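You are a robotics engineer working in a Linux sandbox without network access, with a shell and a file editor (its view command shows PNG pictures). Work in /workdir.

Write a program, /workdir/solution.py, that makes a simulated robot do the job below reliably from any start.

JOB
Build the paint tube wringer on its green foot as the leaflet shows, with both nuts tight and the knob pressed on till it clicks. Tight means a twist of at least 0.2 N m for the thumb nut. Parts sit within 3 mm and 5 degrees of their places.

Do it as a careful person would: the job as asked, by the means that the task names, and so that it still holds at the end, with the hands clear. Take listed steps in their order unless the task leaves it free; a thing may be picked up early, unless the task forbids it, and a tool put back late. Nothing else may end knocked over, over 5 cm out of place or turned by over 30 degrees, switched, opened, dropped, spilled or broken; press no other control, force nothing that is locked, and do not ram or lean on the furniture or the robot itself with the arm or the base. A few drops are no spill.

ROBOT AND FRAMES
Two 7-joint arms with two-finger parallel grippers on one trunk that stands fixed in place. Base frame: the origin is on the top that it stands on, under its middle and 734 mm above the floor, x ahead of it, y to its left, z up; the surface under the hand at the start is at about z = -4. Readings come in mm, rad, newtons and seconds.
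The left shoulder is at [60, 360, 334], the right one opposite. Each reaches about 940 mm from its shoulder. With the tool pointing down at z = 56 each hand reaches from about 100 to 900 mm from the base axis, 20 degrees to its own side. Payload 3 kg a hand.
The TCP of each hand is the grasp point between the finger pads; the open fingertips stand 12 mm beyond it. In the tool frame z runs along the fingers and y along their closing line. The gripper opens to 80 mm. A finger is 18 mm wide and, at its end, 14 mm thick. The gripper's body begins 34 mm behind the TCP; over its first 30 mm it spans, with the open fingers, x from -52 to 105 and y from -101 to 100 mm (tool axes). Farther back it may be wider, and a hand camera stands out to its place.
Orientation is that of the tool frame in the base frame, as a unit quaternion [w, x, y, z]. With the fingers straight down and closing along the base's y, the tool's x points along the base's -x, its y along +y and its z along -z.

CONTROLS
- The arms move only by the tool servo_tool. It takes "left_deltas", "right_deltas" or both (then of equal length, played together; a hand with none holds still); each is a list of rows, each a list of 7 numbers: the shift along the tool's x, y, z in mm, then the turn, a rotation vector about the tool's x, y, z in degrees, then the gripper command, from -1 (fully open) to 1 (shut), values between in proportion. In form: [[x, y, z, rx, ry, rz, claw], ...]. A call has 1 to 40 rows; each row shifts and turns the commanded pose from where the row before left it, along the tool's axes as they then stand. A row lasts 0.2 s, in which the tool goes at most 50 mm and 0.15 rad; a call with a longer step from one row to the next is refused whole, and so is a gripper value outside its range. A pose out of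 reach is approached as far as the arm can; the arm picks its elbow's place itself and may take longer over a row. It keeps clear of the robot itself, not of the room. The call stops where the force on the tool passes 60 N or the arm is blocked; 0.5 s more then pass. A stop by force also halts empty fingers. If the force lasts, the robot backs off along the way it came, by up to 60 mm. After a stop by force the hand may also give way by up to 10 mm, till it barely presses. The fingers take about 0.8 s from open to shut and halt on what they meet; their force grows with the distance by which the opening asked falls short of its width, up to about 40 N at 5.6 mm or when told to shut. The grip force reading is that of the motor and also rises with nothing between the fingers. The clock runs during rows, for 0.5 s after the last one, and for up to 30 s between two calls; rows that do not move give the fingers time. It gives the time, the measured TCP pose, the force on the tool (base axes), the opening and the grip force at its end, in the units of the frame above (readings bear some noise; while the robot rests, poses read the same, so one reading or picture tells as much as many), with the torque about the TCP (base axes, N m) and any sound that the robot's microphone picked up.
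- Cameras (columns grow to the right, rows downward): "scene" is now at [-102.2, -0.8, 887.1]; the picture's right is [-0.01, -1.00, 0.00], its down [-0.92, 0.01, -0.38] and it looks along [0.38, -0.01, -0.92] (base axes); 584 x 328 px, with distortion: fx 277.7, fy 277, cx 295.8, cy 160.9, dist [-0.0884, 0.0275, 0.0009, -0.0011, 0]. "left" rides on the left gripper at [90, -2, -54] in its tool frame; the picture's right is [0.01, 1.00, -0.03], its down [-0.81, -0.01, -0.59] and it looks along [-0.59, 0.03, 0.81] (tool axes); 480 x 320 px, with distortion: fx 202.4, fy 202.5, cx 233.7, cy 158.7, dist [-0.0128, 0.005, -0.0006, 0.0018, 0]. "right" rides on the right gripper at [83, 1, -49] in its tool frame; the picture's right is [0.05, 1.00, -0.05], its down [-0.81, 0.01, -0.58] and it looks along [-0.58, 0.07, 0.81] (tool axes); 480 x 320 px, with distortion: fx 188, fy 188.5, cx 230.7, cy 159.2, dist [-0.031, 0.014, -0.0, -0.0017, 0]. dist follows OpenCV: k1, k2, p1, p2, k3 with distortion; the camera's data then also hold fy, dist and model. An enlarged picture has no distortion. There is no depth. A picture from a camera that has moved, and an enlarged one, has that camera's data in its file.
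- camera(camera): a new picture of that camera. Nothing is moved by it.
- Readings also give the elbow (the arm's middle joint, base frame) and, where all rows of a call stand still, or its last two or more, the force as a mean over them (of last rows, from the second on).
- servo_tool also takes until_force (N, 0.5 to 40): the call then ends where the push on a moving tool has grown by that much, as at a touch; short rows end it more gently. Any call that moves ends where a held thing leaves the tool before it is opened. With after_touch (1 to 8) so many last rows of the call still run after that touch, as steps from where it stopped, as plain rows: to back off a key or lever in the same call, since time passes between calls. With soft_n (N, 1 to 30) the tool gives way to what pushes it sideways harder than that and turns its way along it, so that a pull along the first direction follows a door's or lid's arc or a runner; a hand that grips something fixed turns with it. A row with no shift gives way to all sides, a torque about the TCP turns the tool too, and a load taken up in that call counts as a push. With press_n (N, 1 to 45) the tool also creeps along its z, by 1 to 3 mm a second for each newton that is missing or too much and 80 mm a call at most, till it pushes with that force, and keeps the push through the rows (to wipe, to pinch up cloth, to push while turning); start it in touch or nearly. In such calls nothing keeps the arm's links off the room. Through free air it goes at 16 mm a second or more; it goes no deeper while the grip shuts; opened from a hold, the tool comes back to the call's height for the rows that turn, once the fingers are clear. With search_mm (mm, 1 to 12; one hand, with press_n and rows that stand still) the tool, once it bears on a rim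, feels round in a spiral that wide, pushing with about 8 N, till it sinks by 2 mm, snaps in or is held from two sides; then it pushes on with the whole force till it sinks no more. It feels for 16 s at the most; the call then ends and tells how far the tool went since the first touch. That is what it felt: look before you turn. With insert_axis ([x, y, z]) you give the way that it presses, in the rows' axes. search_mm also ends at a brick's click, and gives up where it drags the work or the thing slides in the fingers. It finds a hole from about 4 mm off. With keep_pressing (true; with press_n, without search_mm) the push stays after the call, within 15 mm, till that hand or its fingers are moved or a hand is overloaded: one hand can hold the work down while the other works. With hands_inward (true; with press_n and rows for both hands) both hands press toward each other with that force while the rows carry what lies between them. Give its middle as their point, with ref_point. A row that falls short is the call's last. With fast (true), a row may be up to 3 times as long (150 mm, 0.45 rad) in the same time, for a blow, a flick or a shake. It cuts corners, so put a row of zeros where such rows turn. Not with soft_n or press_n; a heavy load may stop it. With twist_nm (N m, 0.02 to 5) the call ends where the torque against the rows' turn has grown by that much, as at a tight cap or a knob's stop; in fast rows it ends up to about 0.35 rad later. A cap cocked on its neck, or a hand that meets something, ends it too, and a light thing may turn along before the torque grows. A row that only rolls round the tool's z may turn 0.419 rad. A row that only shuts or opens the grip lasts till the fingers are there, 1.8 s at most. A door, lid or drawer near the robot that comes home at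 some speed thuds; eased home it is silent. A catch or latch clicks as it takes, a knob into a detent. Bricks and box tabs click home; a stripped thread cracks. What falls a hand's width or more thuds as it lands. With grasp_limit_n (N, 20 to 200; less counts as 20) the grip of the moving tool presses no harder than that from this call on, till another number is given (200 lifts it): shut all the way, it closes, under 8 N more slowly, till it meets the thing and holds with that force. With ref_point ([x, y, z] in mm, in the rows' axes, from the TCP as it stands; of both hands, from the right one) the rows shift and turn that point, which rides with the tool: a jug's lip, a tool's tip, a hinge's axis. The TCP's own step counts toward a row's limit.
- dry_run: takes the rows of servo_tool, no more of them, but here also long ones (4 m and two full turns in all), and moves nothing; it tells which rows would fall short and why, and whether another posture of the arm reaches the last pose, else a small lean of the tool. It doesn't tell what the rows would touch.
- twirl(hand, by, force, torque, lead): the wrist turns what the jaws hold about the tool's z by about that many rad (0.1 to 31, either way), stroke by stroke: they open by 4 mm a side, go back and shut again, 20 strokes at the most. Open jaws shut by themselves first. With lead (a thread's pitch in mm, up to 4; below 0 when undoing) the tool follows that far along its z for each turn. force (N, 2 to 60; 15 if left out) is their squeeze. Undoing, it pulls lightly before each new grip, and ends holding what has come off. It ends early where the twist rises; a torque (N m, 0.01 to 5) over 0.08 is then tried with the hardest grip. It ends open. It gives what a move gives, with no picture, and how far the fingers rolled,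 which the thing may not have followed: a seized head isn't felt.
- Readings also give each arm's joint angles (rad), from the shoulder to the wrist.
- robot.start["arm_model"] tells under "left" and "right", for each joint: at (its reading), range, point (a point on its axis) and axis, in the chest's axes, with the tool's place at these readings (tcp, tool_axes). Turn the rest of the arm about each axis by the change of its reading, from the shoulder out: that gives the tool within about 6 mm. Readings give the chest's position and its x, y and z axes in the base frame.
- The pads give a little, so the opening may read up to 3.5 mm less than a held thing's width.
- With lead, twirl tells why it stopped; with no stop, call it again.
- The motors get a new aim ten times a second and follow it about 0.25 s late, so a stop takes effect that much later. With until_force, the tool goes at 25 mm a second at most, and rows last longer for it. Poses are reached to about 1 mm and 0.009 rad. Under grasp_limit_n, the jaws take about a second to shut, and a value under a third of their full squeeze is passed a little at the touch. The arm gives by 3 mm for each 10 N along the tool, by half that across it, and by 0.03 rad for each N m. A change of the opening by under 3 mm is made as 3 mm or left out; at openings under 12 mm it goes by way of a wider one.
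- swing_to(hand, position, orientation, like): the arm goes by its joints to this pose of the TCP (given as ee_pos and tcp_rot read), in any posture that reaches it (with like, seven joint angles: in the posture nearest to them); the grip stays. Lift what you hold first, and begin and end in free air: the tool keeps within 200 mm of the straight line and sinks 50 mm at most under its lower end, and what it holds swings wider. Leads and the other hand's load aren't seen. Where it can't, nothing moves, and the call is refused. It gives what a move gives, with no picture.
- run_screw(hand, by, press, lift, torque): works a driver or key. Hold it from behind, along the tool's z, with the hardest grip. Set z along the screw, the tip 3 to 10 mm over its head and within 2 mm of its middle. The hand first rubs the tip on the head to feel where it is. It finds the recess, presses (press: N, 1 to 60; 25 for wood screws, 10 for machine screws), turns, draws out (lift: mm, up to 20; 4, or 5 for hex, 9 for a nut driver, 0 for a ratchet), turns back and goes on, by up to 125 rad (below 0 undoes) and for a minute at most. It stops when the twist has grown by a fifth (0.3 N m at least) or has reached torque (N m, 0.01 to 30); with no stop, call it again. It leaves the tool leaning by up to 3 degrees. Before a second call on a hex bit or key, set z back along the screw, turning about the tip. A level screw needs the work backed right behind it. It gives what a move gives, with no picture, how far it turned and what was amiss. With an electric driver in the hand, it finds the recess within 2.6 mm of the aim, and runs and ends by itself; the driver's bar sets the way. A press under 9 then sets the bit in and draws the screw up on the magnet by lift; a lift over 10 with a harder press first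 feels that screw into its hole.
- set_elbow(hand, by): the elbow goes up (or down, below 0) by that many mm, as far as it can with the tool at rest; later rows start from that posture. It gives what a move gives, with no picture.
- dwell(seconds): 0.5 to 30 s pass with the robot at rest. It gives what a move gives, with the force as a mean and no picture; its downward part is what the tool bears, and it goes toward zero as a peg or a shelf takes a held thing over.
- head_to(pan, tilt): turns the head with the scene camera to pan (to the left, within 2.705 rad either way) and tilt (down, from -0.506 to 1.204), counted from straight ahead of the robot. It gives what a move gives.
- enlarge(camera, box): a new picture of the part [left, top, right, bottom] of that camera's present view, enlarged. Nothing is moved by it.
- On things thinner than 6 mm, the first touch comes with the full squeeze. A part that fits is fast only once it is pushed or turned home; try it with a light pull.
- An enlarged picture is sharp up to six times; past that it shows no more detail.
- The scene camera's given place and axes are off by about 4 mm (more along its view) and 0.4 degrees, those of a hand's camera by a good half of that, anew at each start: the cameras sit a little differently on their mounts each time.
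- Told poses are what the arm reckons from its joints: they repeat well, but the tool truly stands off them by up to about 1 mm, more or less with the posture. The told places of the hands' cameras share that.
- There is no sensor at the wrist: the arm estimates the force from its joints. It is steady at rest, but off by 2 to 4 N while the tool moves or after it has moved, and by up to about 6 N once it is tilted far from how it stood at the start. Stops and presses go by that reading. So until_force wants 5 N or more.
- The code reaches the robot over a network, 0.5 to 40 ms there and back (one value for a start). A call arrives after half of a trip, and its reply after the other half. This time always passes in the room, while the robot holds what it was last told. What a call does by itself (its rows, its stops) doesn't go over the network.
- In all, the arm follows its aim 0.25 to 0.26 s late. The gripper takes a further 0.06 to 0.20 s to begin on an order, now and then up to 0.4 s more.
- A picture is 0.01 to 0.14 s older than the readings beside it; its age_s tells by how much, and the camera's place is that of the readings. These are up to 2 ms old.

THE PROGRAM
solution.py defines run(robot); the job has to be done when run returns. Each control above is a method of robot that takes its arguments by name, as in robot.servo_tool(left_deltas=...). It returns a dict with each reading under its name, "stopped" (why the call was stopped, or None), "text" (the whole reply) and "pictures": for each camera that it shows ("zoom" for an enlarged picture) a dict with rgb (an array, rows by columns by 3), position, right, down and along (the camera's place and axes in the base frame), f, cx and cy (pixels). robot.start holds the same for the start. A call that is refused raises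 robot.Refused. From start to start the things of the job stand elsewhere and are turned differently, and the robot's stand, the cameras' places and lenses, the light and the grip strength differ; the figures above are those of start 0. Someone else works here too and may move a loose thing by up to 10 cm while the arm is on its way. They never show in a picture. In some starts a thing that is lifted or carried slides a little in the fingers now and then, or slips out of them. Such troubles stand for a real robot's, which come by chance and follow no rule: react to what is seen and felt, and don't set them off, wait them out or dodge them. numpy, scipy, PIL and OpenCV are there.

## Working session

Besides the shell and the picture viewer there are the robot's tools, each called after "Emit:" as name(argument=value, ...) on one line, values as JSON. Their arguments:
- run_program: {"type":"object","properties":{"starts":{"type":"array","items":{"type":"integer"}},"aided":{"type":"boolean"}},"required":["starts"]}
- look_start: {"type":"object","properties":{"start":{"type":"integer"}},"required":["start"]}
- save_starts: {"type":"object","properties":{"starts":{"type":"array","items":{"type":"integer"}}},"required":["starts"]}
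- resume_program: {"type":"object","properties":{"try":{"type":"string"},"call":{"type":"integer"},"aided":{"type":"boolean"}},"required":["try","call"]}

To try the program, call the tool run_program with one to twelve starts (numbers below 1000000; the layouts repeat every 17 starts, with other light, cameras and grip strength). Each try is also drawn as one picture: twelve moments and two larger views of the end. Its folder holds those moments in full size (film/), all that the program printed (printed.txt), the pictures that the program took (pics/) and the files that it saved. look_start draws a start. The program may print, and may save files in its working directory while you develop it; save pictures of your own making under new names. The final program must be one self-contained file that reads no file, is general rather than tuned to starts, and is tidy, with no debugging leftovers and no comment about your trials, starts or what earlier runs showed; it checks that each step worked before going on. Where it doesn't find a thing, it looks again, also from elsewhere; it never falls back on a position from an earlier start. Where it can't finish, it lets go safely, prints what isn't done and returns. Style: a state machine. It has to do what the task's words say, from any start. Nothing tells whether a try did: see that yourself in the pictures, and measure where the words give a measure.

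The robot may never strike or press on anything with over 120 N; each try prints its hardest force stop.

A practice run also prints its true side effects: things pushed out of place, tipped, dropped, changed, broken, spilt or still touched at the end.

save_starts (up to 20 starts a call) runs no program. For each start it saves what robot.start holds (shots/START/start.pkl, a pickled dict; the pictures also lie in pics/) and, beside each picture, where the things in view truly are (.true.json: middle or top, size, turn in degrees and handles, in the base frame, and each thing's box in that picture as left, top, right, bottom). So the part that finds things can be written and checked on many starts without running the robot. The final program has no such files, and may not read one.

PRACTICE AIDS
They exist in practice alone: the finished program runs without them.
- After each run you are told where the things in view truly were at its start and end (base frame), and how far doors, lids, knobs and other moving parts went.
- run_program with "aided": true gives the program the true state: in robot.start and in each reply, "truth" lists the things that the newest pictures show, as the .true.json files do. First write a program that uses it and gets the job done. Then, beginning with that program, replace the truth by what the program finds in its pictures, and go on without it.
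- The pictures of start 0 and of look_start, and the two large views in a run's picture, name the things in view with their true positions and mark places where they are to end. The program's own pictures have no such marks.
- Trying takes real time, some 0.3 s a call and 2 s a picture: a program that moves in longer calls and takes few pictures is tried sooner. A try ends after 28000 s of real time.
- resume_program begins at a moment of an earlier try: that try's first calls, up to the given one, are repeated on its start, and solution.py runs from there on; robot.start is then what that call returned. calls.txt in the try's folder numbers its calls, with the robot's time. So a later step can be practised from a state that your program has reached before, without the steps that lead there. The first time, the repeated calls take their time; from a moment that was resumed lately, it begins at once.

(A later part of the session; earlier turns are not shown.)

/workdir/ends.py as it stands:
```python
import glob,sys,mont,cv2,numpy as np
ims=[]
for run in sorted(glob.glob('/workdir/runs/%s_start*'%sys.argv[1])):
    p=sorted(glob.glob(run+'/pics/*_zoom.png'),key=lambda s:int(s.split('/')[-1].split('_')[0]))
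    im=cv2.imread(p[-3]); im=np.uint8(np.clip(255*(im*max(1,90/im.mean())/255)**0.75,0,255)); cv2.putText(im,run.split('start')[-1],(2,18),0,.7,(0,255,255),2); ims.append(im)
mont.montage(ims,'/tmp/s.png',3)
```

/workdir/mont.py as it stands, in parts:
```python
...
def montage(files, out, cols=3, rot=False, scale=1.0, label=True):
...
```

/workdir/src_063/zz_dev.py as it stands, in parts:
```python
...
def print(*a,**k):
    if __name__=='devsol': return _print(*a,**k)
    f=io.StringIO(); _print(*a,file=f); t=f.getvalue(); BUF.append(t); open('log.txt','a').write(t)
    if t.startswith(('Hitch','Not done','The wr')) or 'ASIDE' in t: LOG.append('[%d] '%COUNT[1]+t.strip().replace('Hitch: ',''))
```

Emit:
run_program(starts=[700655,211246,696146,250275,944049,628539])

```text
start 700655: the program ran to its end; ended at 822 s after 446 calls; force stops 0; side effects: none; picture: runs/065_start700655/film.png
truly, at the start (base frame, mm): brass saddle middle [399.0, -136.0, 11.0], turned -42.0 degrees; brass saddle middle [80.0, 152.0, 11.0], turned 47.0 degrees; spacer block middle [303.0, 283.0, 11.0], turned 25.0 degrees; spacer block middle [251.0, -183.0, 11.0], turned -107.0 degrees; top block middle [287.0, 101.0, 6.0], turned 166.0 degrees; top block middle [422.0, -2.0, 6.0], turned 58.0 degrees; drive roller middle [386.0, 268.0, 17.0], turned 153.0 degrees; top roller middle [449.0, 251.0, 17.0], turned -27.0 degrees; bridge plate middle [432.0, -255.0, 18.0], turned -89.0 degrees; thumb nut middle [127.0, -212.0, 3.0], turned -162.0 degrees; thumb nut middle [270.0, -281.0, 3.0], turned -48.0 degrees; winding knob middle [401.0, -366.0, 24.0], turned 29.0 degrees; leaflet middle [616.0, 30.0, 129.0], turned -91.0 degrees; roller board middle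 [419.0, 266.0, 2.0], turned -117.0 degrees; bridge board middle [402.0, -292.0, 5.0], turned -89.0 degrees
truly, at the end (base frame, mm): top block middle [347.0, 60.0, 74.0], turned 85.0 degrees; drive roller middle [342.0, 0.0, 36.0], turned 174.0 degrees; top roller middle [343.0, 11.0, 64.0], turned 175.0 degrees; bridge plate middle [343.0, 11.0, 87.0], turned 85.0 degrees; thumb nut middle [353.0, -39.0, 98.0], turned -25.0 degrees; thumb nut middle [333.0, 61.0, 98.0], turned -165.0 degrees; winding knob middle [336.0, -65.0, 36.0], turned -6.0 degrees; steel cup middle [315.0, 528.0, 11.0], turned -86.0 degrees; steel cup middle [351.0, 643.0, 11.0], turned -60.0 degrees
Hitch: the knob has to be taken anew.
The wringer is built.

start 211246: the program ran to its end; ended at 962 s after 492 calls; force stops 0; side effects: none; picture: runs/065_start211246/film.png
truly, at the start (base frame, mm): brass saddle middle [257.0, 127.0, 8.0], turned -128.0 degrees; brass saddle middle [194.0, -19.0, 8.0], turned 144.0 degrees; spacer block middle [493.0, 444.0, 8.0], turned -73.0 degrees; spacer block middle [470.0, 124.0, 8.0], turned 144.0 degrees; top block middle [526.0, 342.0, 3.0], turned 139.0 degrees; top block middle [363.0, 6.0, 3.0], turned 78.0 degrees; drive roller middle [380.0, 272.0, 15.0], turned -10.0 degrees; top roller middle [447.0, 272.0, 15.0], turned 170.0 degrees; bridge plate middle [413.0, -130.0, 14.0], turned -87.0 degrees; thumb nut middle [108.0, -210.0, 0.0], turned 144.0 degrees; thumb nut middle [302.0, -318.0, 0.0], turned 13.0 degrees; winding knob middle [405.0, -234.0, 21.0], turned -179.0 degrees; leaflet middle [637.0, 73.0, 120.0], turned -97.0 degrees; bridge board middle [406.0, -153.0, 1.0], turned -91.0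 degrees; roller board middle [415.0, 278.0, -2.0], turned -100.0 degrees; head rail middle [485.0, 599.0, -2.0], turned -34.0 degrees
truly, at the end (base frame, mm): spacer block middle [352.0, 146.0, 51.0], turned -97.0 degrees; spacer block middle [340.0, 41.0, 51.0], turned 83.0 degrees; top block middle [340.0, 40.0, 77.0], turned 83.0 degrees; drive roller middle [345.0, 82.0, 35.0], turned -7.0 degrees; top roller middle [346.0, 94.0, 66.0], turned -7.0 degrees; bridge plate middle [346.0, 94.0, 91.0], turned -97.0 degrees; thumb nut middle [337.0, 148.0, 103.0], turned -146.0 degrees; thumb nut middle [356.0, 39.0, 103.0], turned -75.0 degrees; winding knob middle [336.0, 11.0, 35.0], turned -7.0 degrees; steel cup middle [321.0, 664.0, 7.0], turned -111.0 degrees
Hitch: the spacer block slipped out of the fingers.
Hitch: the arm did not go the planned way.
Hitch: the arm did not go the planned way.
The wringer is built.

start 696146: the program ran to its end; ended at 952 s after 443 calls; force stops 0; side effects: none; picture: runs/065_start696146/film.png
truly, at the start (base frame, mm): brass saddle middle [160.0, 145.0, 8.0], turned 17.0 degrees; brass saddle middle [427.0, 22.0, 8.0], turned -58.0 degrees; spacer block middle [233.0, 282.0, 8.0], turned 38.0 degrees; spacer block middle [136.0, -202.0, 8.0], turned -113.0 degrees; top block middle [281.0, 229.0, 2.0], turned -88.0 degrees; top block middle [206.0, 108.0, 2.0], turned 16.0 degrees; drive roller middle [351.0, 392.0, 15.0], turned 158.0 degrees; top roller middle [415.0, 380.0, 15.0], turned 158.0 degrees; bridge plate middle [388.0, -160.0, 13.0], turned -118.0 degrees; thumb nut middle [164.0, 27.0, -1.0], turned 99.0 degrees; thumb nut middle [548.0, -244.0, -1.0], turned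 100.0 degrees; winding knob middle [317.0, -238.0, 21.0], turned 152.0 degrees; leaflet middle [601.0, 141.0, 130.0], turned -88.0 degrees; roller board middle [385.0, 392.0, -3.0], turned -112.0 degrees
truly, at the end (base frame, mm): brass saddle middle [320.0, 73.0, 21.0], turned -88.0 degrees; spacer block middle [315.0, 184.0, 53.0], turned 93.0 degrees; drive roller middle [318.0, 117.0, 36.0], turned -177.0 degrees; top roller middle [318.0, 129.0, 68.0], turned -177.0 degrees; bridge plate middle [318.0, 129.0, 95.0], turned -88.0 degrees; thumb nut middle [299.0, 184.0, 106.0], turned 157.0 degrees; thumb nut middle [335.0, 74.0, 106.0], turned 165.0 degrees; winding knob middle [322.0, 43.0, 36.0], turned 3.0 degrees
The wringer is built.

start 250275: the program ran to its end; ended at 903 s after 478 calls; force stops 0; side effects: none; picture: runs/065_start250275/film.png
truly, at the start (base frame, mm): brass saddle middle [236.0, 290.0, 14.0], turned 143.0 degrees; brass saddle middle [405.0, -61.0, 14.0], turned 96.0 degrees; spacer block middle [389.0, 49.0, 14.0], turned 150.0 degrees; spacer block middle [221.0, -177.0, 14.0], turned -134.0 degrees; top block middle [219.0, 72.0, 9.0], turned -74.0 degrees; top block middle [138.0, -149.0, 9.0], turned -63.0 degrees; drive roller middle [360.0, 169.0, 20.0], turned -155.0 degrees; top roller middle [407.0, 205.0, 20.0], turned 25.0 degrees; bridge plate middle [473.0, -306.0, 22.0], turned -137.0 degrees; thumb nut middle [215.0, -293.0, 6.0], turned 154.0 degrees; winding knob middle [428.0, -416.0, 28.0], turned -166.0 degrees; roller board middle [381.0, 192.0, 3.0], turned -65.0 degrees; leaflet middle [595.0, -51.0, 125.0], turned -84.0 degrees; head rail middle [357.0, 430.0,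 4.0], turned 26.0 degrees; bridge board middle [422.0, -352.0, 8.0], turned -85.0 degrees
truly, at the end (base frame, mm): brass saddle middle [319.0, -135.0, 27.0], turned 95.0 degrees; spacer block middle [319.0, -135.0, 59.0], turned -85.0 degrees; top block middle [319.0, -135.0, 85.0], turned -84.0 degrees; drive roller middle [314.0, -92.0, 43.0], turned -174.0 degrees; top roller middle [313.0, -80.0, 74.0], turned -174.0 degrees; bridge plate middle [313.0, -80.0, 100.0], turned -84.0 degrees; thumb nut middle [335.0, -133.0, 112.0], turned 38.0 degrees; thumb nut middle [291.0, -27.0, 112.0], turned 175.0 degrees; winding knob middle [322.0, -165.0, 43.0], turned -174.0 degrees; clamp bar middle [354.0, 673.0, 12.0], turned -53.0 degrees; ledge middle [238.0, 661.0, 14.0], turned -84.0 degrees
Hitch: the spacer block has to be taken anew.
The wringer is built.

start 944049: the program ran to its end; ended at 1006 s after 490 calls; force stops 0; side effects: none; picture: runs/065_start944049/film.png
truly, at the start (base frame, mm): brass saddle middle [104.0, 215.0, 14.0], turned 115.0 degrees; brass saddle middle [193.0, 181.0, 14.0], turned -10.0 degrees; spacer block middle [167.0, -87.0, 14.0], turned 11.0 degrees; spacer block middle [300.0, 188.0, 14.0], turned -35.0 degrees; top block middle [413.0, -31.0, 9.0], turned -49.0 degrees; top block middle [498.0, -273.0, 9.0], turned -118.0 degrees; drive roller middle [301.0, 305.0, 21.0], turned -1.0 degrees; top roller middle [364.0, 332.0, 21.0], turned 3.0 degrees; bridge plate middle [347.0, -212.0, 21.0], turned 76.0 degrees; thumb nut middle [212.0, 50.0, 6.0], turned -1.0 degrees; thumb nut middle [99.0, -227.0, 6.0], turned 113.0 degrees; winding knob middle [324.0, -315.0, 27.0], turned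 141.0 degrees; leaflet middle [574.0, 83.0, 136.0], turned -87.0 degrees; head rail middle [449.0, 599.0, 5.0], turned -28.0 degrees; steel cup middle [269.0, 584.0, 13.0], turned -129.0 degrees; steel cup middle [244.0, 678.0, 13.0], turned -131.0 degrees
truly, at the end (base frame, mm): brass saddle middle [324.0, 0.0, 26.0], turned 90.0 degrees; drive roller middle [325.0, 40.0, 40.0], turned 180.0 degrees; top roller middle [325.0, 51.0, 69.0], turned 180.0 degrees; bridge plate middle [324.0, 51.0, 93.0], turned 90.0 degrees; thumb nut middle [339.0, 1.0, 103.0], turned -145.0 degrees; thumb nut middle [310.0, 101.0, 103.0], turned 59.0 degrees; winding knob middle [324.0, -27.0, 40.0], turned 0.0 degrees; steel cup middle [269.0, 584.0, 13.0], turned -129.0 degrees; steel cup middle [244.0, 678.0, 13.0], turned -131.0 degrees
Hitch: the right spacer block is not fast in its place.
The wringer is built.

start 628539: the program ran to its end; ended at 931 s after 436 calls; force stops 0; side effects: none; picture: runs/065_start628539/film.png
truly, at the start (base frame, mm): brass saddle middle [372.0, -318.0, 12.0], turned 88.0 degrees; brass saddle middle [134.0, 179.0, 12.0], turned -26.0 degrees; spacer block middle [406.0, 198.0, 12.0], turned -127.0 degrees; spacer block middle [238.0, -260.0, 12.0], turned -159.0 degrees; top block middle [421.0, 109.0, 7.0], turned 61.0 degrees; top block middle [285.0, 272.0, 7.0], turned 108.0 degrees; drive roller middle [349.0, 326.0, 19.0], turned 3.0 degrees; top roller middle [413.0, 342.0, 19.0], turned 3.0 degrees; bridge plate middle [480.0, -97.0, 20.0], turned -109.0 degrees; thumb nut middle [375.0, -17.0, 4.0], turned -42.0 degrees; thumb nut middle [463.0, 50.0, 4.0], turned -64.0 degrees; winding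 knob middle [482.0, -221.0, 26.0], turned -162.0 degrees; leaflet middle [605.0, 130.0, 125.0], turned -83.0 degrees; bridge board middle [459.0, -154.0, 6.0], turned -72.0 degrees; roller board middle [381.0, 340.0, 2.0], turned -87.0 degrees
truly, at the end (base frame, mm): drive roller middle [339.0, 77.0, 40.0], turned 6.0 degrees; bridge plate middle [337.0, 88.0, 96.0], turned -84.0 degrees; thumb nut middle [316.0, 140.0, 108.0], turned -134.0 degrees; thumb nut middle [358.0, 36.0, 108.0], turned -142.0 degrees; winding knob middle [346.0, 5.0, 40.0], turned 6.0 degrees; steel cup middle [247.0, 584.0, 13.0], turned -96.0 degrees
Hitch: the brass saddle needs another grasp.
The wringer is built.
```

```bash
cd /workdir; python3 - 065 < ends.py; cp /tmp/s.png /tmp/s065.png
```

```text
(no output)
```

View /tmp/s065.png

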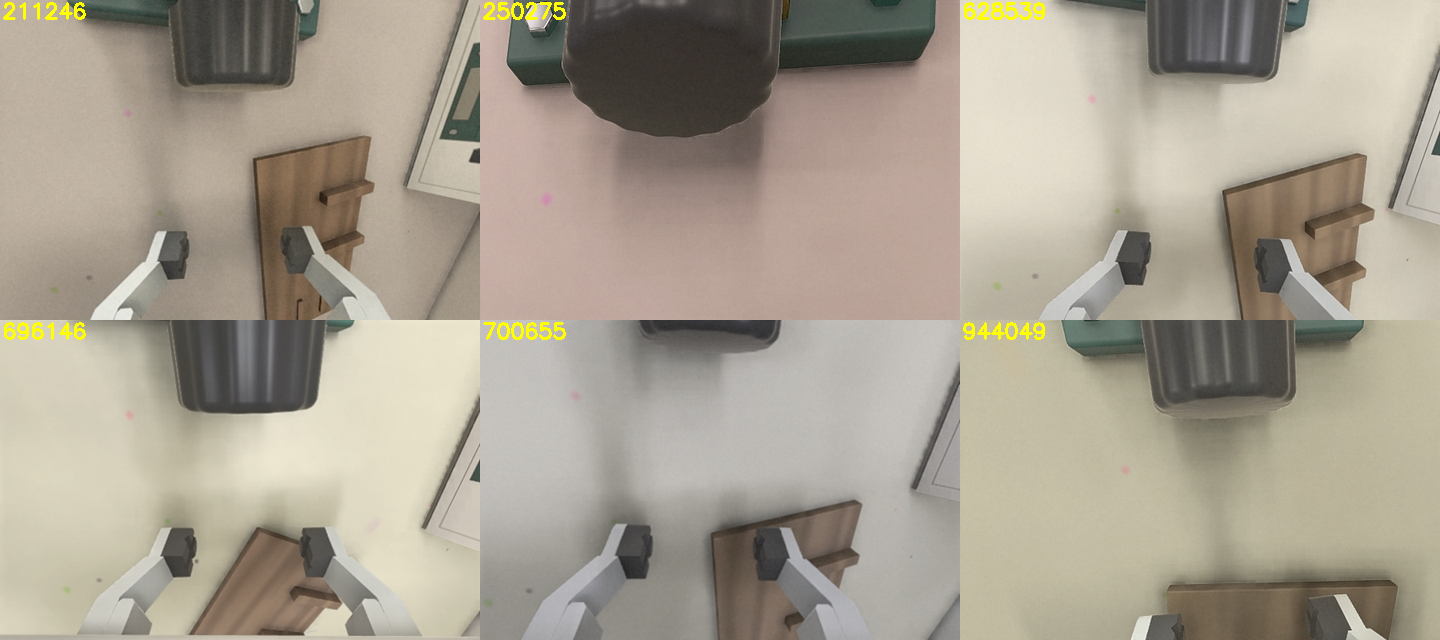

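Emit:
run_program(starts=[335327,364075,205833,841771,23450,199166])

```text
start 335327: the program ran to its end; ended at 1195 s after 565 calls; force stops 0; side effects: none; picture: runs/066_start335327/film.png
truly, at the start (base frame, mm): brass saddle middle [269.0, -284.0, 4.0], turned 151.0 degrees; brass saddle middle [180.0, -293.0, 4.0], turned -136.0 degrees; spacer block middle [389.0, -296.0, 4.0], turned 30.0 degrees; spacer block middle [380.0, -529.0, 4.0], turned 86.0 degrees; top block middle [196.0, -456.0, -1.0], turned 131.0 degrees; top block middle [38.0, -749.0, -1.0], turned -100.0 degrees; drive roller middle [318.0, -148.0, 11.0], turned 25.0 degrees; top roller middle [365.0, -113.0, 11.0], turned 25.0 degrees; bridge plate middle [320.0, -706.0, 11.0], turned -71.0 degrees; thumb nut middle [304.0, -353.0, -3.0], turned 107.0 degrees; thumb nut middle [448.0, -695.0, -3.0], turned 22.0 degrees; winding knob middle [321.0, -815.0, 17.0], turned 123.0 degrees; head rail middle [420.0, 43.0, -4.0], turned -29.0 degrees; bridge board middle [305.0, -751.0, -1.0], turned -71.0 degrees; roller board middle [340.0, -126.0, -4.0], turned -65.0 degrees
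truly, at the end (base frame, mm): brass saddle middle [306.0, -502.0, 15.0], turned 87.0 degrees; brass saddle middle [311.0, -405.0, 15.0], turned -93.0 degrees; spacer block middle [306.0, -502.0, 44.0], turned -93.0 degrees; spacer block middle [311.0, -405.0, 44.0], turned 87.0 degrees; top block middle [310.0, -405.0, 67.0], turned -93.0 degrees; top block middle [306.0, -502.0, 67.0], turned -93.0 degrees; drive roller middle [308.0, -464.0, 29.0], turned 177.0 degrees; top roller middle [308.0, -454.0, 57.0], turned 177.0 degrees; bridge plate middle [308.0, -454.0, 80.0], turned 87.0 degrees; thumb nut middle [297.0, -405.0, 91.0], turned 161.0 degrees; thumb nut middle [320.0, -503.0, 91.0], turned -91.0 degrees; winding knob middle [305.0, -529.0, 29.0], turned -3.0 degrees; easel base middle [379.0, 524.0, 7.0], turned -93.0 degrees
Hitch: the left thumb nut is not fast in its place.
Hitch: the left thumb nut is not fast in its place.
The wringer is built.

start 364075: the program ran to its end; ended at 965 s after 496 calls; force stops 0; side effects: none; picture: runs/066_start364075/film.png
truly, at the start (base frame, mm): brass saddle middle [276.0, -212.0, 10.0], turned 147.0 degrees; brass saddle middle [147.0, -75.0, 10.0], turned -119.0 degrees; spacer block middle [429.0, -281.0, 10.0], turned -110.0 degrees; spacer block middle [233.0, -603.0, 10.0], turned 74.0 degrees; top block middle [520.0, -482.0, 4.0], turned 13.0 degrees; top block middle [184.0, -32.0, 4.0], turned 106.0 degrees; drive roller middle [397.0, -143.0, 17.0], turned 37.0 degrees; top roller middle [455.0, -146.0, 17.0], turned 165.0 degrees; bridge plate middle [432.0, -499.0, 15.0], turned 98.0 degrees; thumb nut middle [533.0, -705.0, 1.0], turned 159.0 degrees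; thumb nut middle [338.0, -460.0, 9.0], turned 98.0 degrees; winding knob middle [342.0, -594.0, 23.0], turned 160.0 degrees; leaflet middle [628.0, -259.0, 118.0], turned -85.0 degrees; roller board middle [428.0, -139.0, 0.0], turned -105.0 degrees; bridge board middle [370.0, -522.0, 2.0], turned -110.0 degrees; head rail middle [408.0, 247.0, 0.0], turned 45.0 degrees
truly, at the end (base frame, mm): brass saddle middle [349.0, -378.0, 22.0], turned 94.0 degrees; brass saddle middle [341.0, -268.0, 22.0], turned -86.0 degrees; spacer block middle [340.0, -269.0, 54.0], turned -86.0 degrees; spacer block middle [348.0, -378.0, 54.0], turned 94.0 degrees; top block middle [349.0, -378.0, 81.0], turned 94.0 degrees; top block middle [340.0, -268.0, 81.0], turned 94.0 degrees; drive roller middle [345.0, -335.0, 38.0], turned -176.0 degrees; top roller middle [344.0, -323.0, 70.0], turned -176.0 degrees; bridge plate middle [344.0, -323.0, 95.0], turned -86.0 degrees; thumb nut middle [325.0, -270.0, 107.0], turned -15.0 degrees; winding knob middle [351.0, -408.0, 38.0], turned 4.0 degrees; easel base middle [292.0, 656.0, 11.0], turned -86.0 degrees
Hitch: the brass saddle needs another grasp.
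Hitch: the top block is not where it was.
The wringer is built.

start 205833: the program ran to its end; ended at 991 s after 497 calls; force stops 0; side effects: none; picture: runs/066_start205833/film.png
truly, at the start (base frame, mm): brass saddle middle [129.0, 168.0, 9.0], turned -120.0 degrees; brass saddle middle [216.0, 4.0, 9.0], turned -92.0 degrees; spacer block middle [197.0, 429.0, 9.0], turned 141.0 degrees; spacer block middle [280.0, -263.0, 9.0], turned -132.0 degrees; top block middle [382.0, 220.0, 4.0], turned 37.0 degrees; top block middle [270.0, 45.0, 4.0], turned -87.0 degrees; drive roller middle [328.0, -105.0, 15.0], turned 166.0 degrees; top roller middle [387.0, -107.0, 15.0], turned -14.0 degrees; bridge plate middle [330.0, 469.0, 16.0], turned 78.0 degrees; thumb nut middle [126.0, -152.0, 1.0], turned 44.0 degrees; thumb nut middle [132.0, -90.0, 1.0], turned 157.0 degrees; winding knob middle [306.0, 366.0, 23.0], turned -178.0 degrees; leaflet middle [525.0, 208.0, 126.0], turned -90.0 degrees; roller board middle [359.0, -100.0, -1.0], turned -104.0 degrees
truly, at the end (base frame, mm): brass saddle middle [270.0, 113.0, 22.0], turned -89.0 degrees; spacer block middle [269.0, 112.0, 54.0], turned -89.0 degrees; top block middle [268.0, 222.0, 80.0], turned 91.0 degrees; top block middle [269.0, 112.0, 80.0], turned 91.0 degrees; drive roller middle [269.0, 155.0, 37.0], turned 1.0 degrees; top roller middle [268.0, 167.0, 69.0], turned -179.0 degrees; bridge plate middle [269.0, 168.0, 95.0], turned -89.0 degrees; thumb nut middle [252.0, 222.0, 107.0], turned 146.0 degrees; thumb nut middle [285.0, 113.0, 107.0], turned -74.0 degrees; winding knob middle [270.0, 82.0, 37.0], turned 1.0 degrees
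Hitch: the brass saddle slipped out of the fingers.
Hitch: the knob needs another grasp.
The wringer is built.

start 841771: the program ran to its end; ended at 920 s after 440 calls; force stops 0; side effects: none; picture: runs/066_start841771/film.png
truly, at the start (base frame, mm): brass saddle middle [164.0, -117.0, 15.0], turned -120.0 degrees; brass saddle middle [211.0, 73.0, 15.0], turned -32.0 degrees; spacer block middle [324.0, 316.0, 15.0], turned 64.0 degrees; spacer block middle [246.0, -4.0, 15.0], turned 76.0 degrees; top block middle [322.0, 263.0, 10.0], turned -88.0 degrees; top block middle [170.0, 15.0, 10.0], turned 174.0 degrees; drive roller middle [420.0, 241.0, 21.0], turned -7.0 degrees; top roller middle [486.0, 245.0, 21.0], turned -7.0 degrees; bridge plate middle [381.0, -269.0, 22.0], turned -111.0 degrees; thumb nut middle [390.0, -108.0, 7.0], turned 30.0 degrees; thumb nut middle [481.0, 112.0, 7.0], turned 28.0 degrees; winding knob middle [393.0, -375.0, 29.0], turned 28.0 degrees; leaflet middle [622.0, -25.0, 125.0], turned -96.0 degrees; roller board middle [454.0, 248.0, 5.0], turned -97.0 degrees; bridge board middle [356.0, -304.0, 9.0], turned -62.0 degrees; steel cup middle [343.0, 488.0, 15.0], turned -91.0 degrees
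truly, at the end (base frame, mm): brass saddle middle [346.0, 64.0, 28.0], turned -96.0 degrees; brass saddle middle [334.0, -47.0, 28.0], turned -96.0 degrees; spacer block middle [346.0, 63.0, 60.0], turned 84.0 degrees; spacer block middle [333.0, -46.0, 60.0], turned 83.0 degrees; top block middle [334.0, -47.0, 87.0], turned -97.0 degrees; drive roller middle [338.0, -3.0, 44.0], turned -7.0 degrees; top roller middle [339.0, 9.0, 76.0], turned -6.0 degrees; bridge plate middle [340.0, 9.0, 102.0], turned -97.0 degrees; thumb nut middle [330.0, 65.0, 113.0], turned -169.0 degrees; thumb nut middle [350.0, -48.0, 113.0], turned -22.0 degrees; winding knob middle [330.0, -77.0, 44.0], turned 173.0 degrees; steel cup middle [357.0, 605.0, 15.0], turned -103.0 degrees; steel cup middle [343.0, 488.0, 15.0], turned -91.0 degrees
The wringer is built.

start 23450: the program ran to its end; ended at 888 s after 478 calls; force stops 0; side effects: none; picture: runs/066_start23450/film.png
truly, at the start (base frame, mm): brass saddle middle [405.0, -308.0, 10.0], turned -122.0 degrees; spacer block middle [194.0, 43.0, 10.0], turned 35.0 degrees; spacer block middle [534.0, -469.0, 10.0], turned 168.0 degrees; top block middle [258.0, -102.0, 4.0], turned -123.0 degrees; drive roller middle [358.0, 33.0, 16.0], turned -172.0 degrees; top roller middle [414.0, 52.0, 16.0], turned -172.0 degrees; bridge plate middle [455.0, -451.0, 16.0], turned -80.0 degrees; thumb nut middle [198.0, -91.0, 1.0], turned 90.0 degrees; thumb nut middle [333.0, -341.0, 1.0], turned 112.0 degrees; winding knob middle [446.0, -567.0, 24.0], turned 10.0 degrees; leaflet middle [614.0, -153.0, 119.0], turned -87.0 degrees; roller board middle [385.0, 48.0, -1.0], turned -82.0 degrees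; bridge board middle [434.0, -493.0, 3.0], turned -80.0 degrees
truly, at the end (base frame, mm): brass saddle middle [343.0, -253.0, 23.0], turned -83.0 degrees; brass saddle middle [330.0, -143.0, 23.0], turned 96.0 degrees; spacer block middle [343.0, -253.0, 55.0], turned -83.0 degrees; spacer block middle [331.0, -143.0, 55.0], turned -83.0 degrees; drive roller middle [338.0, -210.0, 38.0], turned -173.0 degrees; top roller middle [337.0, -199.0, 71.0], turned -173.0 degrees; bridge plate middle [337.0, -198.0, 97.0], turned 96.0 degrees; thumb nut middle [359.0, -251.0, 109.0], turned 84.0 degrees; thumb nut middle [315.0, -145.0, 109.0], turned -119.0 degrees; winding knob middle [346.0, -284.0, 38.0], turned 7.0 degrees; clamp bar middle [352.0, 553.0, 9.0], turned -84.0 degrees; ledge middle [257.0, 543.0, 10.0], turned -84.0 degrees
Hitch: the thumb nut has moved.
Hitch: the thumb nut is not where it was.
The wringer is built.

start 199166: the program ran to its end; ended at 927 s after 464 calls; force stops 0; side effects: none; picture: runs/066_start199166/film.png
truly, at the start (base frame, mm): brass saddle middle [179.0, -41.0, 9.0], turned 152.0 degrees; brass saddle middle [395.0, -99.0, 9.0], turned 96.0 degrees; spacer block middle [200.0, 240.0, 9.0], turned 0.0 degrees; spacer block middle [170.0, -216.0, 9.0], turned -30.0 degrees; top block middle [326.0, 319.0, 4.0], turned 103.0 degrees; drive roller middle [307.0, 140.0, 15.0], turned -165.0 degrees; top roller middle [364.0, 167.0, 15.0], turned -165.0 degrees; bridge plate middle [442.0, -290.0, 14.0], turned -112.0 degrees; thumb nut middle [455.0, 23.0, 1.0], turned -132.0 degrees; thumb nut middle [460.0, -45.0, 1.0], turned -144.0 degrees; winding knob middle [369.0, -384.0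, 23.0], turned -22.0 degrees; leaflet middle [622.0, 14.0, 135.0], turned -86.0 degrees; bridge board middle [400.0, -313.0, 1.0], turned -112.0 degrees
truly, at the end (base frame, mm): brass saddle middle [353.0, -76.0, 22.0], turned -85.0 degrees; spacer block middle [354.0, -77.0, 54.0], turned -86.0 degrees; drive roller middle [350.0, -34.0, 38.0], turned -176.0 degrees; bridge plate middle [349.0, -22.0, 97.0], turned -86.0 degrees; thumb nut middle [328.0, 33.0, 108.0], turned -18.0 degrees; thumb nut middle [370.0, -76.0, 108.0], turned -79.0 degrees; winding knob middle [356.0, -108.0, 38.0], turned -176.0 degrees; head rail middle [375.0, 542.0, -1.0], turned 5.0 degrees
Hitch: the top block needs another grasp.
The wringer is built.
```

```bash
cd /workdir; python3 - <<'E'
import glob,mont,cv2,numpy as np
ims=[]
for s in (364075,335327):
    run='runs/066_start%d'%s
    calls=[l.split() for l in open(run+'/calls.txt')]
    tw=[int(c[0]) for c in calls if c[-1]=='twirl']; print(s,'twirls',tw)
    p=sorted(glob.glob(run+'/pics/*.png'),key=lambda s:int(s.split('/')[-1].split('_')[0]))
    print([x.split('/')[-1] for x in p[-24:]])
    for x in p[-24:][::2]:
        im=cv2.resize(cv2.imread(x),(360,240)); im=np.uint8(np.clip(255*(im*max(1,90/im.mean())/255)**0.75,0,255)); cv2.putText(im,'%d %s'%(s,x.split('/')[-1][:3]),(2,18),0,.6,(0,255,255),2); ims.append(im)
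mont.montage(ims,'/tmp/s066.png',4)
E
grep -n "def screw" -A48 src/k_job.py; grep -n "def press_on\|def press\|snap\|click" src/k_job.py src/f_robot.py
```

```text
364075 twirls [406, 409, 412, 452, 455]
['466_zoom.png', '467_zoom.png', '468_zoom.png', '470_zoom.png', '476_zoom.png', '480_zoom.png', '481_zoom.png', '482_zoom.png', '486_zoom.png', '495_zoom.png', '496_zoom.png', '506_zoom.png', '507_zoom.png', '508_zoom.png', '518_zoom.png', '519_zoom.png', '521_zoom.png', '526_zoom.png', '529_zoom.png', '530_zoom.png', '531_zoom.png', '541_zoom.png', '542_zoom.png', '543_zoom.png']
335327 twirls [397, 400, 439, 480, 522, 525, 528]
['536_zoom.png', '537_zoom.png', '538_zoom.png', '543_zoom.png', '544_zoom.png', '545_zoom.png', '552_zoom.png', '553_zoom.png', '554_zoom.png', '564_zoom.png', '565_zoom.png', '578_zoom.png', '579_zoom.png', '580_zoom.png', '586_zoom.png', '587_zoom.png', '589_zoom.png', '594_zoom.png', '598_zoom.png', '599_zoom.png', '600_zoom.png', '609_zoom.png', '610_zoom.png', '611_zoom.png']
src/k_job.py:35:        self.is_fast = False        # the nut's twist has been felt, or the knob's click heard
src/k_job.py:382:    def press_knob(self):
src/k_job.py:384:        hand.clicked = False
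src/k_job.py:388:        print('   felt', self.short_of_target(), hand.force, hand.clicked)  # DEV
src/k_job.py:390:            if not hand.clicked and self.short_of_target() < 12 and self.jaws_hold():
src/k_job.py:393:        if not hand.clicked:
src/k_job.py:394:            self.miss("did not click home")
src/f_robot.py:61:        self.clicked = False    # a click has been heard
src/f_robot.py:75:        self.clicked |= bool(re.search(r"^heard.*(snap|click)", reply.get("text", ""), re.MULTILINE))
```

View /tmp/s066.png

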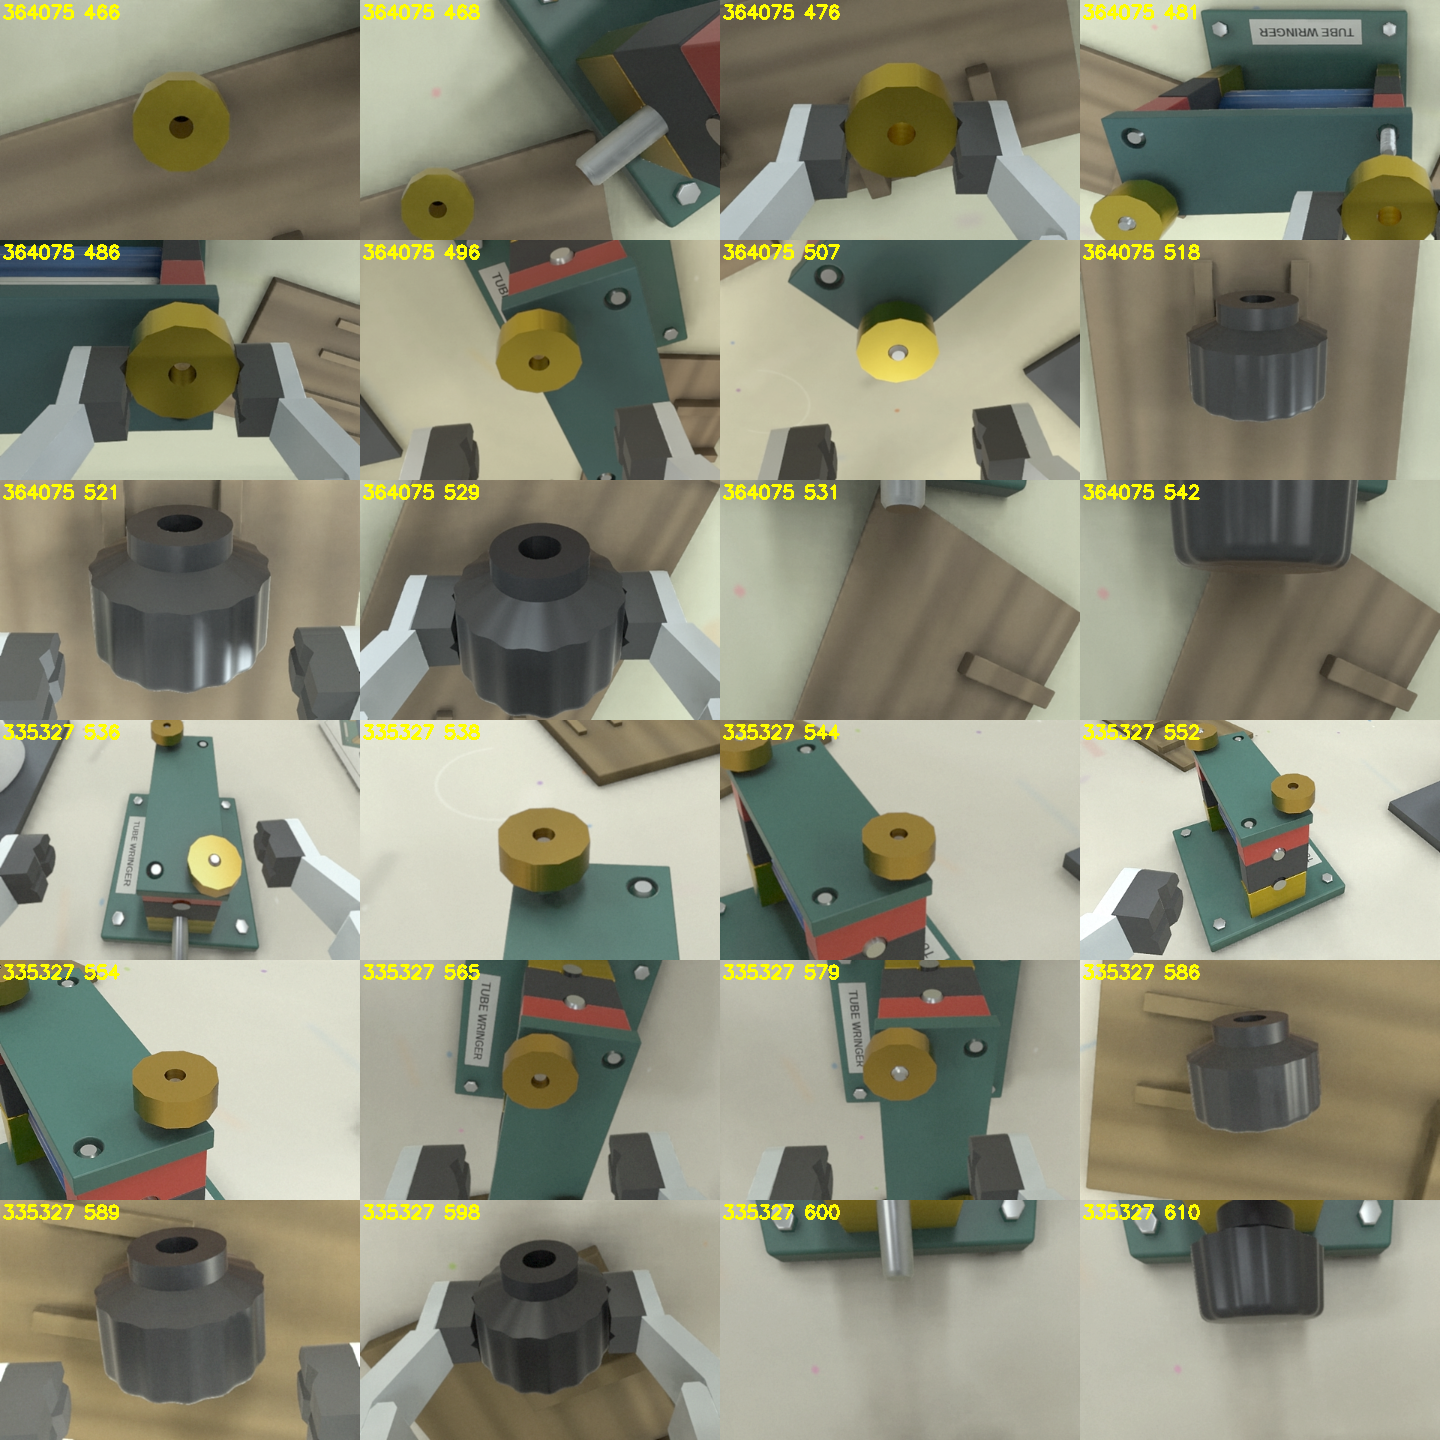

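```bash
cd /workdir; cmp solution.py final_063.py && cmp solution.py runs/066_start199166/solution.py && echo same; grep -n -i "twirl" -B12 -A14 solution.py | sed -n 1,90p; echo ---; grep -n -E "^import|^from|open\(|pickle|imwrite|DEV|truth|TIGHT" solution.py; sed -n 1,14p solution.py
```

```text
same
859-            return (halvings > 0 and self.swing((self.posture + posture) / 2, None, halvings - 1)
860-                    and self.swing(posture, pose, halvings - 1))
861-        arrived = not reply["stopped"] and distance(self.pose, pose) < 5
862-        self.aim = pose if arrived else self.pose
863-        return arrived
864-
865-    def feel_in(self, direction, force, width=3):
866-        """Feels that widely for the hole with what the hand holds, and pushes that on with that force."""
867-        axis = (direction @ self.pose[:3, :3]).tolist()
868-        self.servo(np.zeros((2, 6)), press_n=force, search_mm=width, insert_axis=axis)
869-        self.aim = self.pose
870-
871:    def twirl(self, angle, squeeze):
872-        """Screws the nut between the jaws on, or off; tells why that stopped, if it did."""
873:        reply = self.read(self.robot.twirl(hand=self.name, by=angle, lead=math.copysign(THREAD_PITCH, angle),
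874-                                           force=squeeze, torque=NUT_TORQUE))
875-        self.aim = self.pose
876-        return reply["stopped"]
877-
878-    def set_jaws(self, width, force=FULL_GRIP):
879-        self.claw = float(np.clip(1 - 2 * width / WIDE_OPEN, -1, 1))
880-        return self.servo(np.zeros((3, 6)), grasp_limit_n=force)
881-
882-    def rest(self):
883-        return self.read(self.robot.dwell(seconds=0.5))
884-
885-    def in_view(self):
886-        """The parts of the gripper that stand before its camera."""
887-        return [solid.moved(self.pose) for solid in finger_solids(self.width) + self.body[:1]]
--
1314-    for side in (-1, 1):
1315-        bound = max(side * room.foot.place[1], 130) + PARTS_WITHIN + 120
1316-        solids += [box((-200, side * (PARTS_WITHIN + 120), 0), (0, side * 1500, 290)).moved(wall),
1317-                   box((-900, side * bound, 0), (1000, side * (bound + 500), 1400))]
1318-    return solids
1319-
1320-
1321-# ---------------------------------------------------------------------------------------- planning
1322-
1323-JAW_PLAY = 10.0     # by this the open jaws are wider than the part
1324-PAD_MIDDLE = 2.85   # beyond the TCP
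1325-HOVER = 22.0        # a part is lined up this far from the posts or the shaft
1326:TWIRL_HEIGHT = 11.0  # of the TCP over a seated nut's middle: the pads reach the nut all the way down its thread
1327-NUT_OPENING = 38.0
1328-FARTHEST_LOOK = 320  # of a hand's camera
1329-REARMOST = -150.0   # no hand goes farther back, as the room behind the robot is never seen
1330-AMPLE = 24.0        # the gap that a swinging arm keeps
1331-LEANS = np.array([0, -15, 15, -21, -26, -31, 30, 38, 44, 49, 54]) * DEG
1332-GRAZING_LEAN = -18 * DEG    # past this, the hand's camera hardly sees the top of what it holds
1333-GRIPPER_BALLS = np.vstack([balls((0, -75, -68), (0, 75, -68), 42, 4), [(92, 0, -65, 30)]])
1334-JOINT_LEVERS = np.array([450, 450, 300, 400, 200, 220, 100])
1335-
1336-
1337-@dataclass
1338-class Reach:
1339-    """A way to a pose of the tool: by the joints to `start`, in `posture`, and straight on from there."""
1340-    pose: np.ndarray
--
1506-                break
1507-            height = apply(pose, self.hand.skin(0, 6)[1])[:, 2].min() - self.room.table
1508-            for short in np.arange(max(20 - height, 0), seat.may_slide * scale + 1, 3):
1509-                end = nudged(pose, short * way)
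1510-                if short + 3 > seat.may_slide * scale or self.tool_gap([end], width + JAW_PLAY) > 3:
1511-                    reach = self.reach(end, way, seat.travel * scale + HOVER - short, width + JAW_PLAY)
1512-                    if reach:
1513-                        reach.cost += 2.5 * lean_of(pose) + short / 40
1514-                        best = reach if not best or reach.cost < best.cost else best
1515-                        break
1516-        return best
1517-
1518:    def twirling(self, seat):
1519-        """The best way to stand upright over a nut with room to roll to and fro, or None."""
1520:        place = self.room.goal(seat)[:3, 3] + TWIRL_HEIGHT * Z
1521-        poses = [shift(*place) @ turn(yaw * DEG * Z) @ turn(math.pi * X) for yaw in range(0, 360, 20)]
1522-        found = [reach for reach in (self.reach(pose, Z, 40, NUT_OPENING) for pose in poses) if reach]
1523-        for reach in found:
1524-            rolled = [reach.pose @ turn(angle * DEG * Z) for angle in (-50, -25, 25, 50)]
1525-            reach.cost += max(0.0, 15 - self.tool_gap(rolled, NUT_OPENING)) / 2
1526-        return min(found, key=lambda reach: reach.cost, default=None)
1527-
1528-    def setting_down(self, grip, width, spots):
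1529-        """The best way to put the thing on one of the spots, as near to its usual side up as can be, or None.
1530-
1531-        If it has to lie on its side, its top is to face the open, for the next grasp comes from there.
1532-        """
1533-        thing = self.thing
1534-        for rank, up in enumerate(thing.kind.ups):
--
2062-        self.advance(2, 8, 6)
2063-        if self.short_of_target() > 9 and self.jaws_hold():
---
7:import contextlib
8:import copy
9:import functools
10:import itertools
11:import math
12:import re
13:from dataclasses import dataclass
15:import cv2
16:import numpy as np
17:from scipy import ndimage
18:from scipy.sparse.csgraph import dijkstra
19:from scipy.spatial.transform import Rotation
"""Builds the paint tube wringer on its green foot.

The parts are found by colour, measured by fitting edge models to enlarged pictures, and moved along
paths that are checked against a model of the scene. A state machine takes them in the leaflet's order.
Lengths are in mm and angles in rad; a pose is a 4 x 4 matrix in the base frame unless said otherwise.
"""
import contextlib
import copy
import functools
import itertools
import math
import re
from dataclasses import dataclass
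```

```bash
cd /workdir; grep -n "^NUT_TORQUE" solution.py; grep -n "is_fast" solution.py; grep -n "def tighten" -A42 solution.py
```

```text
1752:        self.is_fast = False        # the nut's twist has been felt, or the knob's click heard
1976:        self.is_fast = self.roller_shifted = False
2077:        for angle in [-10] * self.is_fast + [31] * 5:
2086:        self.is_fast = float(twist[1]) >= LEAST_TORQUE if twist else "torque asked for" in (stop or "")
2101:        self.is_fast = True
2115:                if self.is_fast or thing.kind not in (NUT, KNOB):
2071:    def tighten(self):
2072-        """Screws the nut down. One that went tight before it was down is first backed off."""
2073-        self.back_out()
2074-        hand, reach = self.bring_best_hand(self.thing, Planner.twirling, self.seat)
2075-        hand.set_jaws(NUT_OPENING)
2076-        pose, self.way_back = self.foot_error() @ reach.pose, reach.start
2077-        for angle in [-10] * self.is_fast + [31] * 5:
2078-            self.move(pose, 25, until_force=12)
2079-            stop = hand.twirl(angle, 15 + self.hitches)
2080-            pose = nudged(pose, rotation=turn_between(pose, hand.pose) * Z)
2081-            self.way_back = nudged(pose, reach.way_out)
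2082-            hand.set_jaws(NUT_OPENING)
2083-            if stop and angle > 0:
2084-                break
2085-        twist = re.search(r"(\d+\.\d+) N m", stop or "")
2086-        self.is_fast = float(twist[1]) >= LEAST_TORQUE if twist else "torque asked for" in (stop or "")
2087-        return self.check
2088-
2089-    def press_knob(self):
2090-        hand = self.hand
2091-        hand.clicked = False
2092-        self.advance(8, 8, 8)
2093-        if self.jaws_hold():
2094-            hand.feel_in(-self.room.way(self.seat), 10, 5 if self.misses else 3)
2095-        for speed in (8, 16):
2096-            if not hand.clicked and self.short_of_target() < 12 and self.jaws_hold():
2097-                hand.move(hand.pose)
2098-                self.advance(-16, speed, 40)
2099-        if not hand.clicked:
2100-            self.miss("did not click home")
2101-        self.is_fast = True
2102-        hand.move(hand.pose)
2103-        self.release()
2104-        return self.check
2105-
2106-    def check(self):
2107-        """Sees that the thing sits in its place, from other sides too if it doesn't seem to."""
2108-        thing, goal, sightings = self.thing, self.room.goal(self.seat), []
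2109-        self.back_out()
2110-        thing.pose = goal
2111-        for _ in itertools.chain([self.hand], itertools.islice(self.vantages(goal[:3, 3], 200, (50, 36)), 4)):
2112-            score, pose = self.see_seated(self.seat.travel * self.room.scale if sightings else 10)
2113-            sightings.append((score, pose))
```

```bash
cd /workdir; grep -n "LEAST_TORQUE\|NUT_TORQUE" solution.py; cat runs/06[356]_*/printed.txt | sort | uniq -c | sort -rn
```

```text
746:THREAD_PITCH, NUT_TORQUE, LEAST_TORQUE = 1.0, 0.35, 0.25    # mm, N m, N m
874:                                           force=squeeze, torque=NUT_TORQUE))
2086:        self.is_fast = float(twist[1]) >= LEAST_TORQUE if twist else "torque asked for" in (stop or "")
     13 The wringer is built.
      2 Hitch: the top block is not where it was.
      2 Hitch: the left thumb nut is not fast in its place.
      2 Hitch: the brass saddle needs another grasp.
      2 Hitch: the arm did not go the planned way.
      1 Hitch: the top block needs another grasp.
      1 Hitch: the thumb nut is not where it was.
      1 Hitch: the thumb nut has moved.
      1 Hitch: the spacer block slipped out of the fingers.
      1 Hitch: the spacer block has to be taken anew.
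      1 Hitch: the right spacer block is not fast in its place.
      1 Hitch: the left spacer block is not fast in its place.
      1 Hitch: the knob needs another grasp.
      1 Hitch: the knob has to be taken anew.
      1 Hitch: the brass saddle slipped out of the fingers.
```

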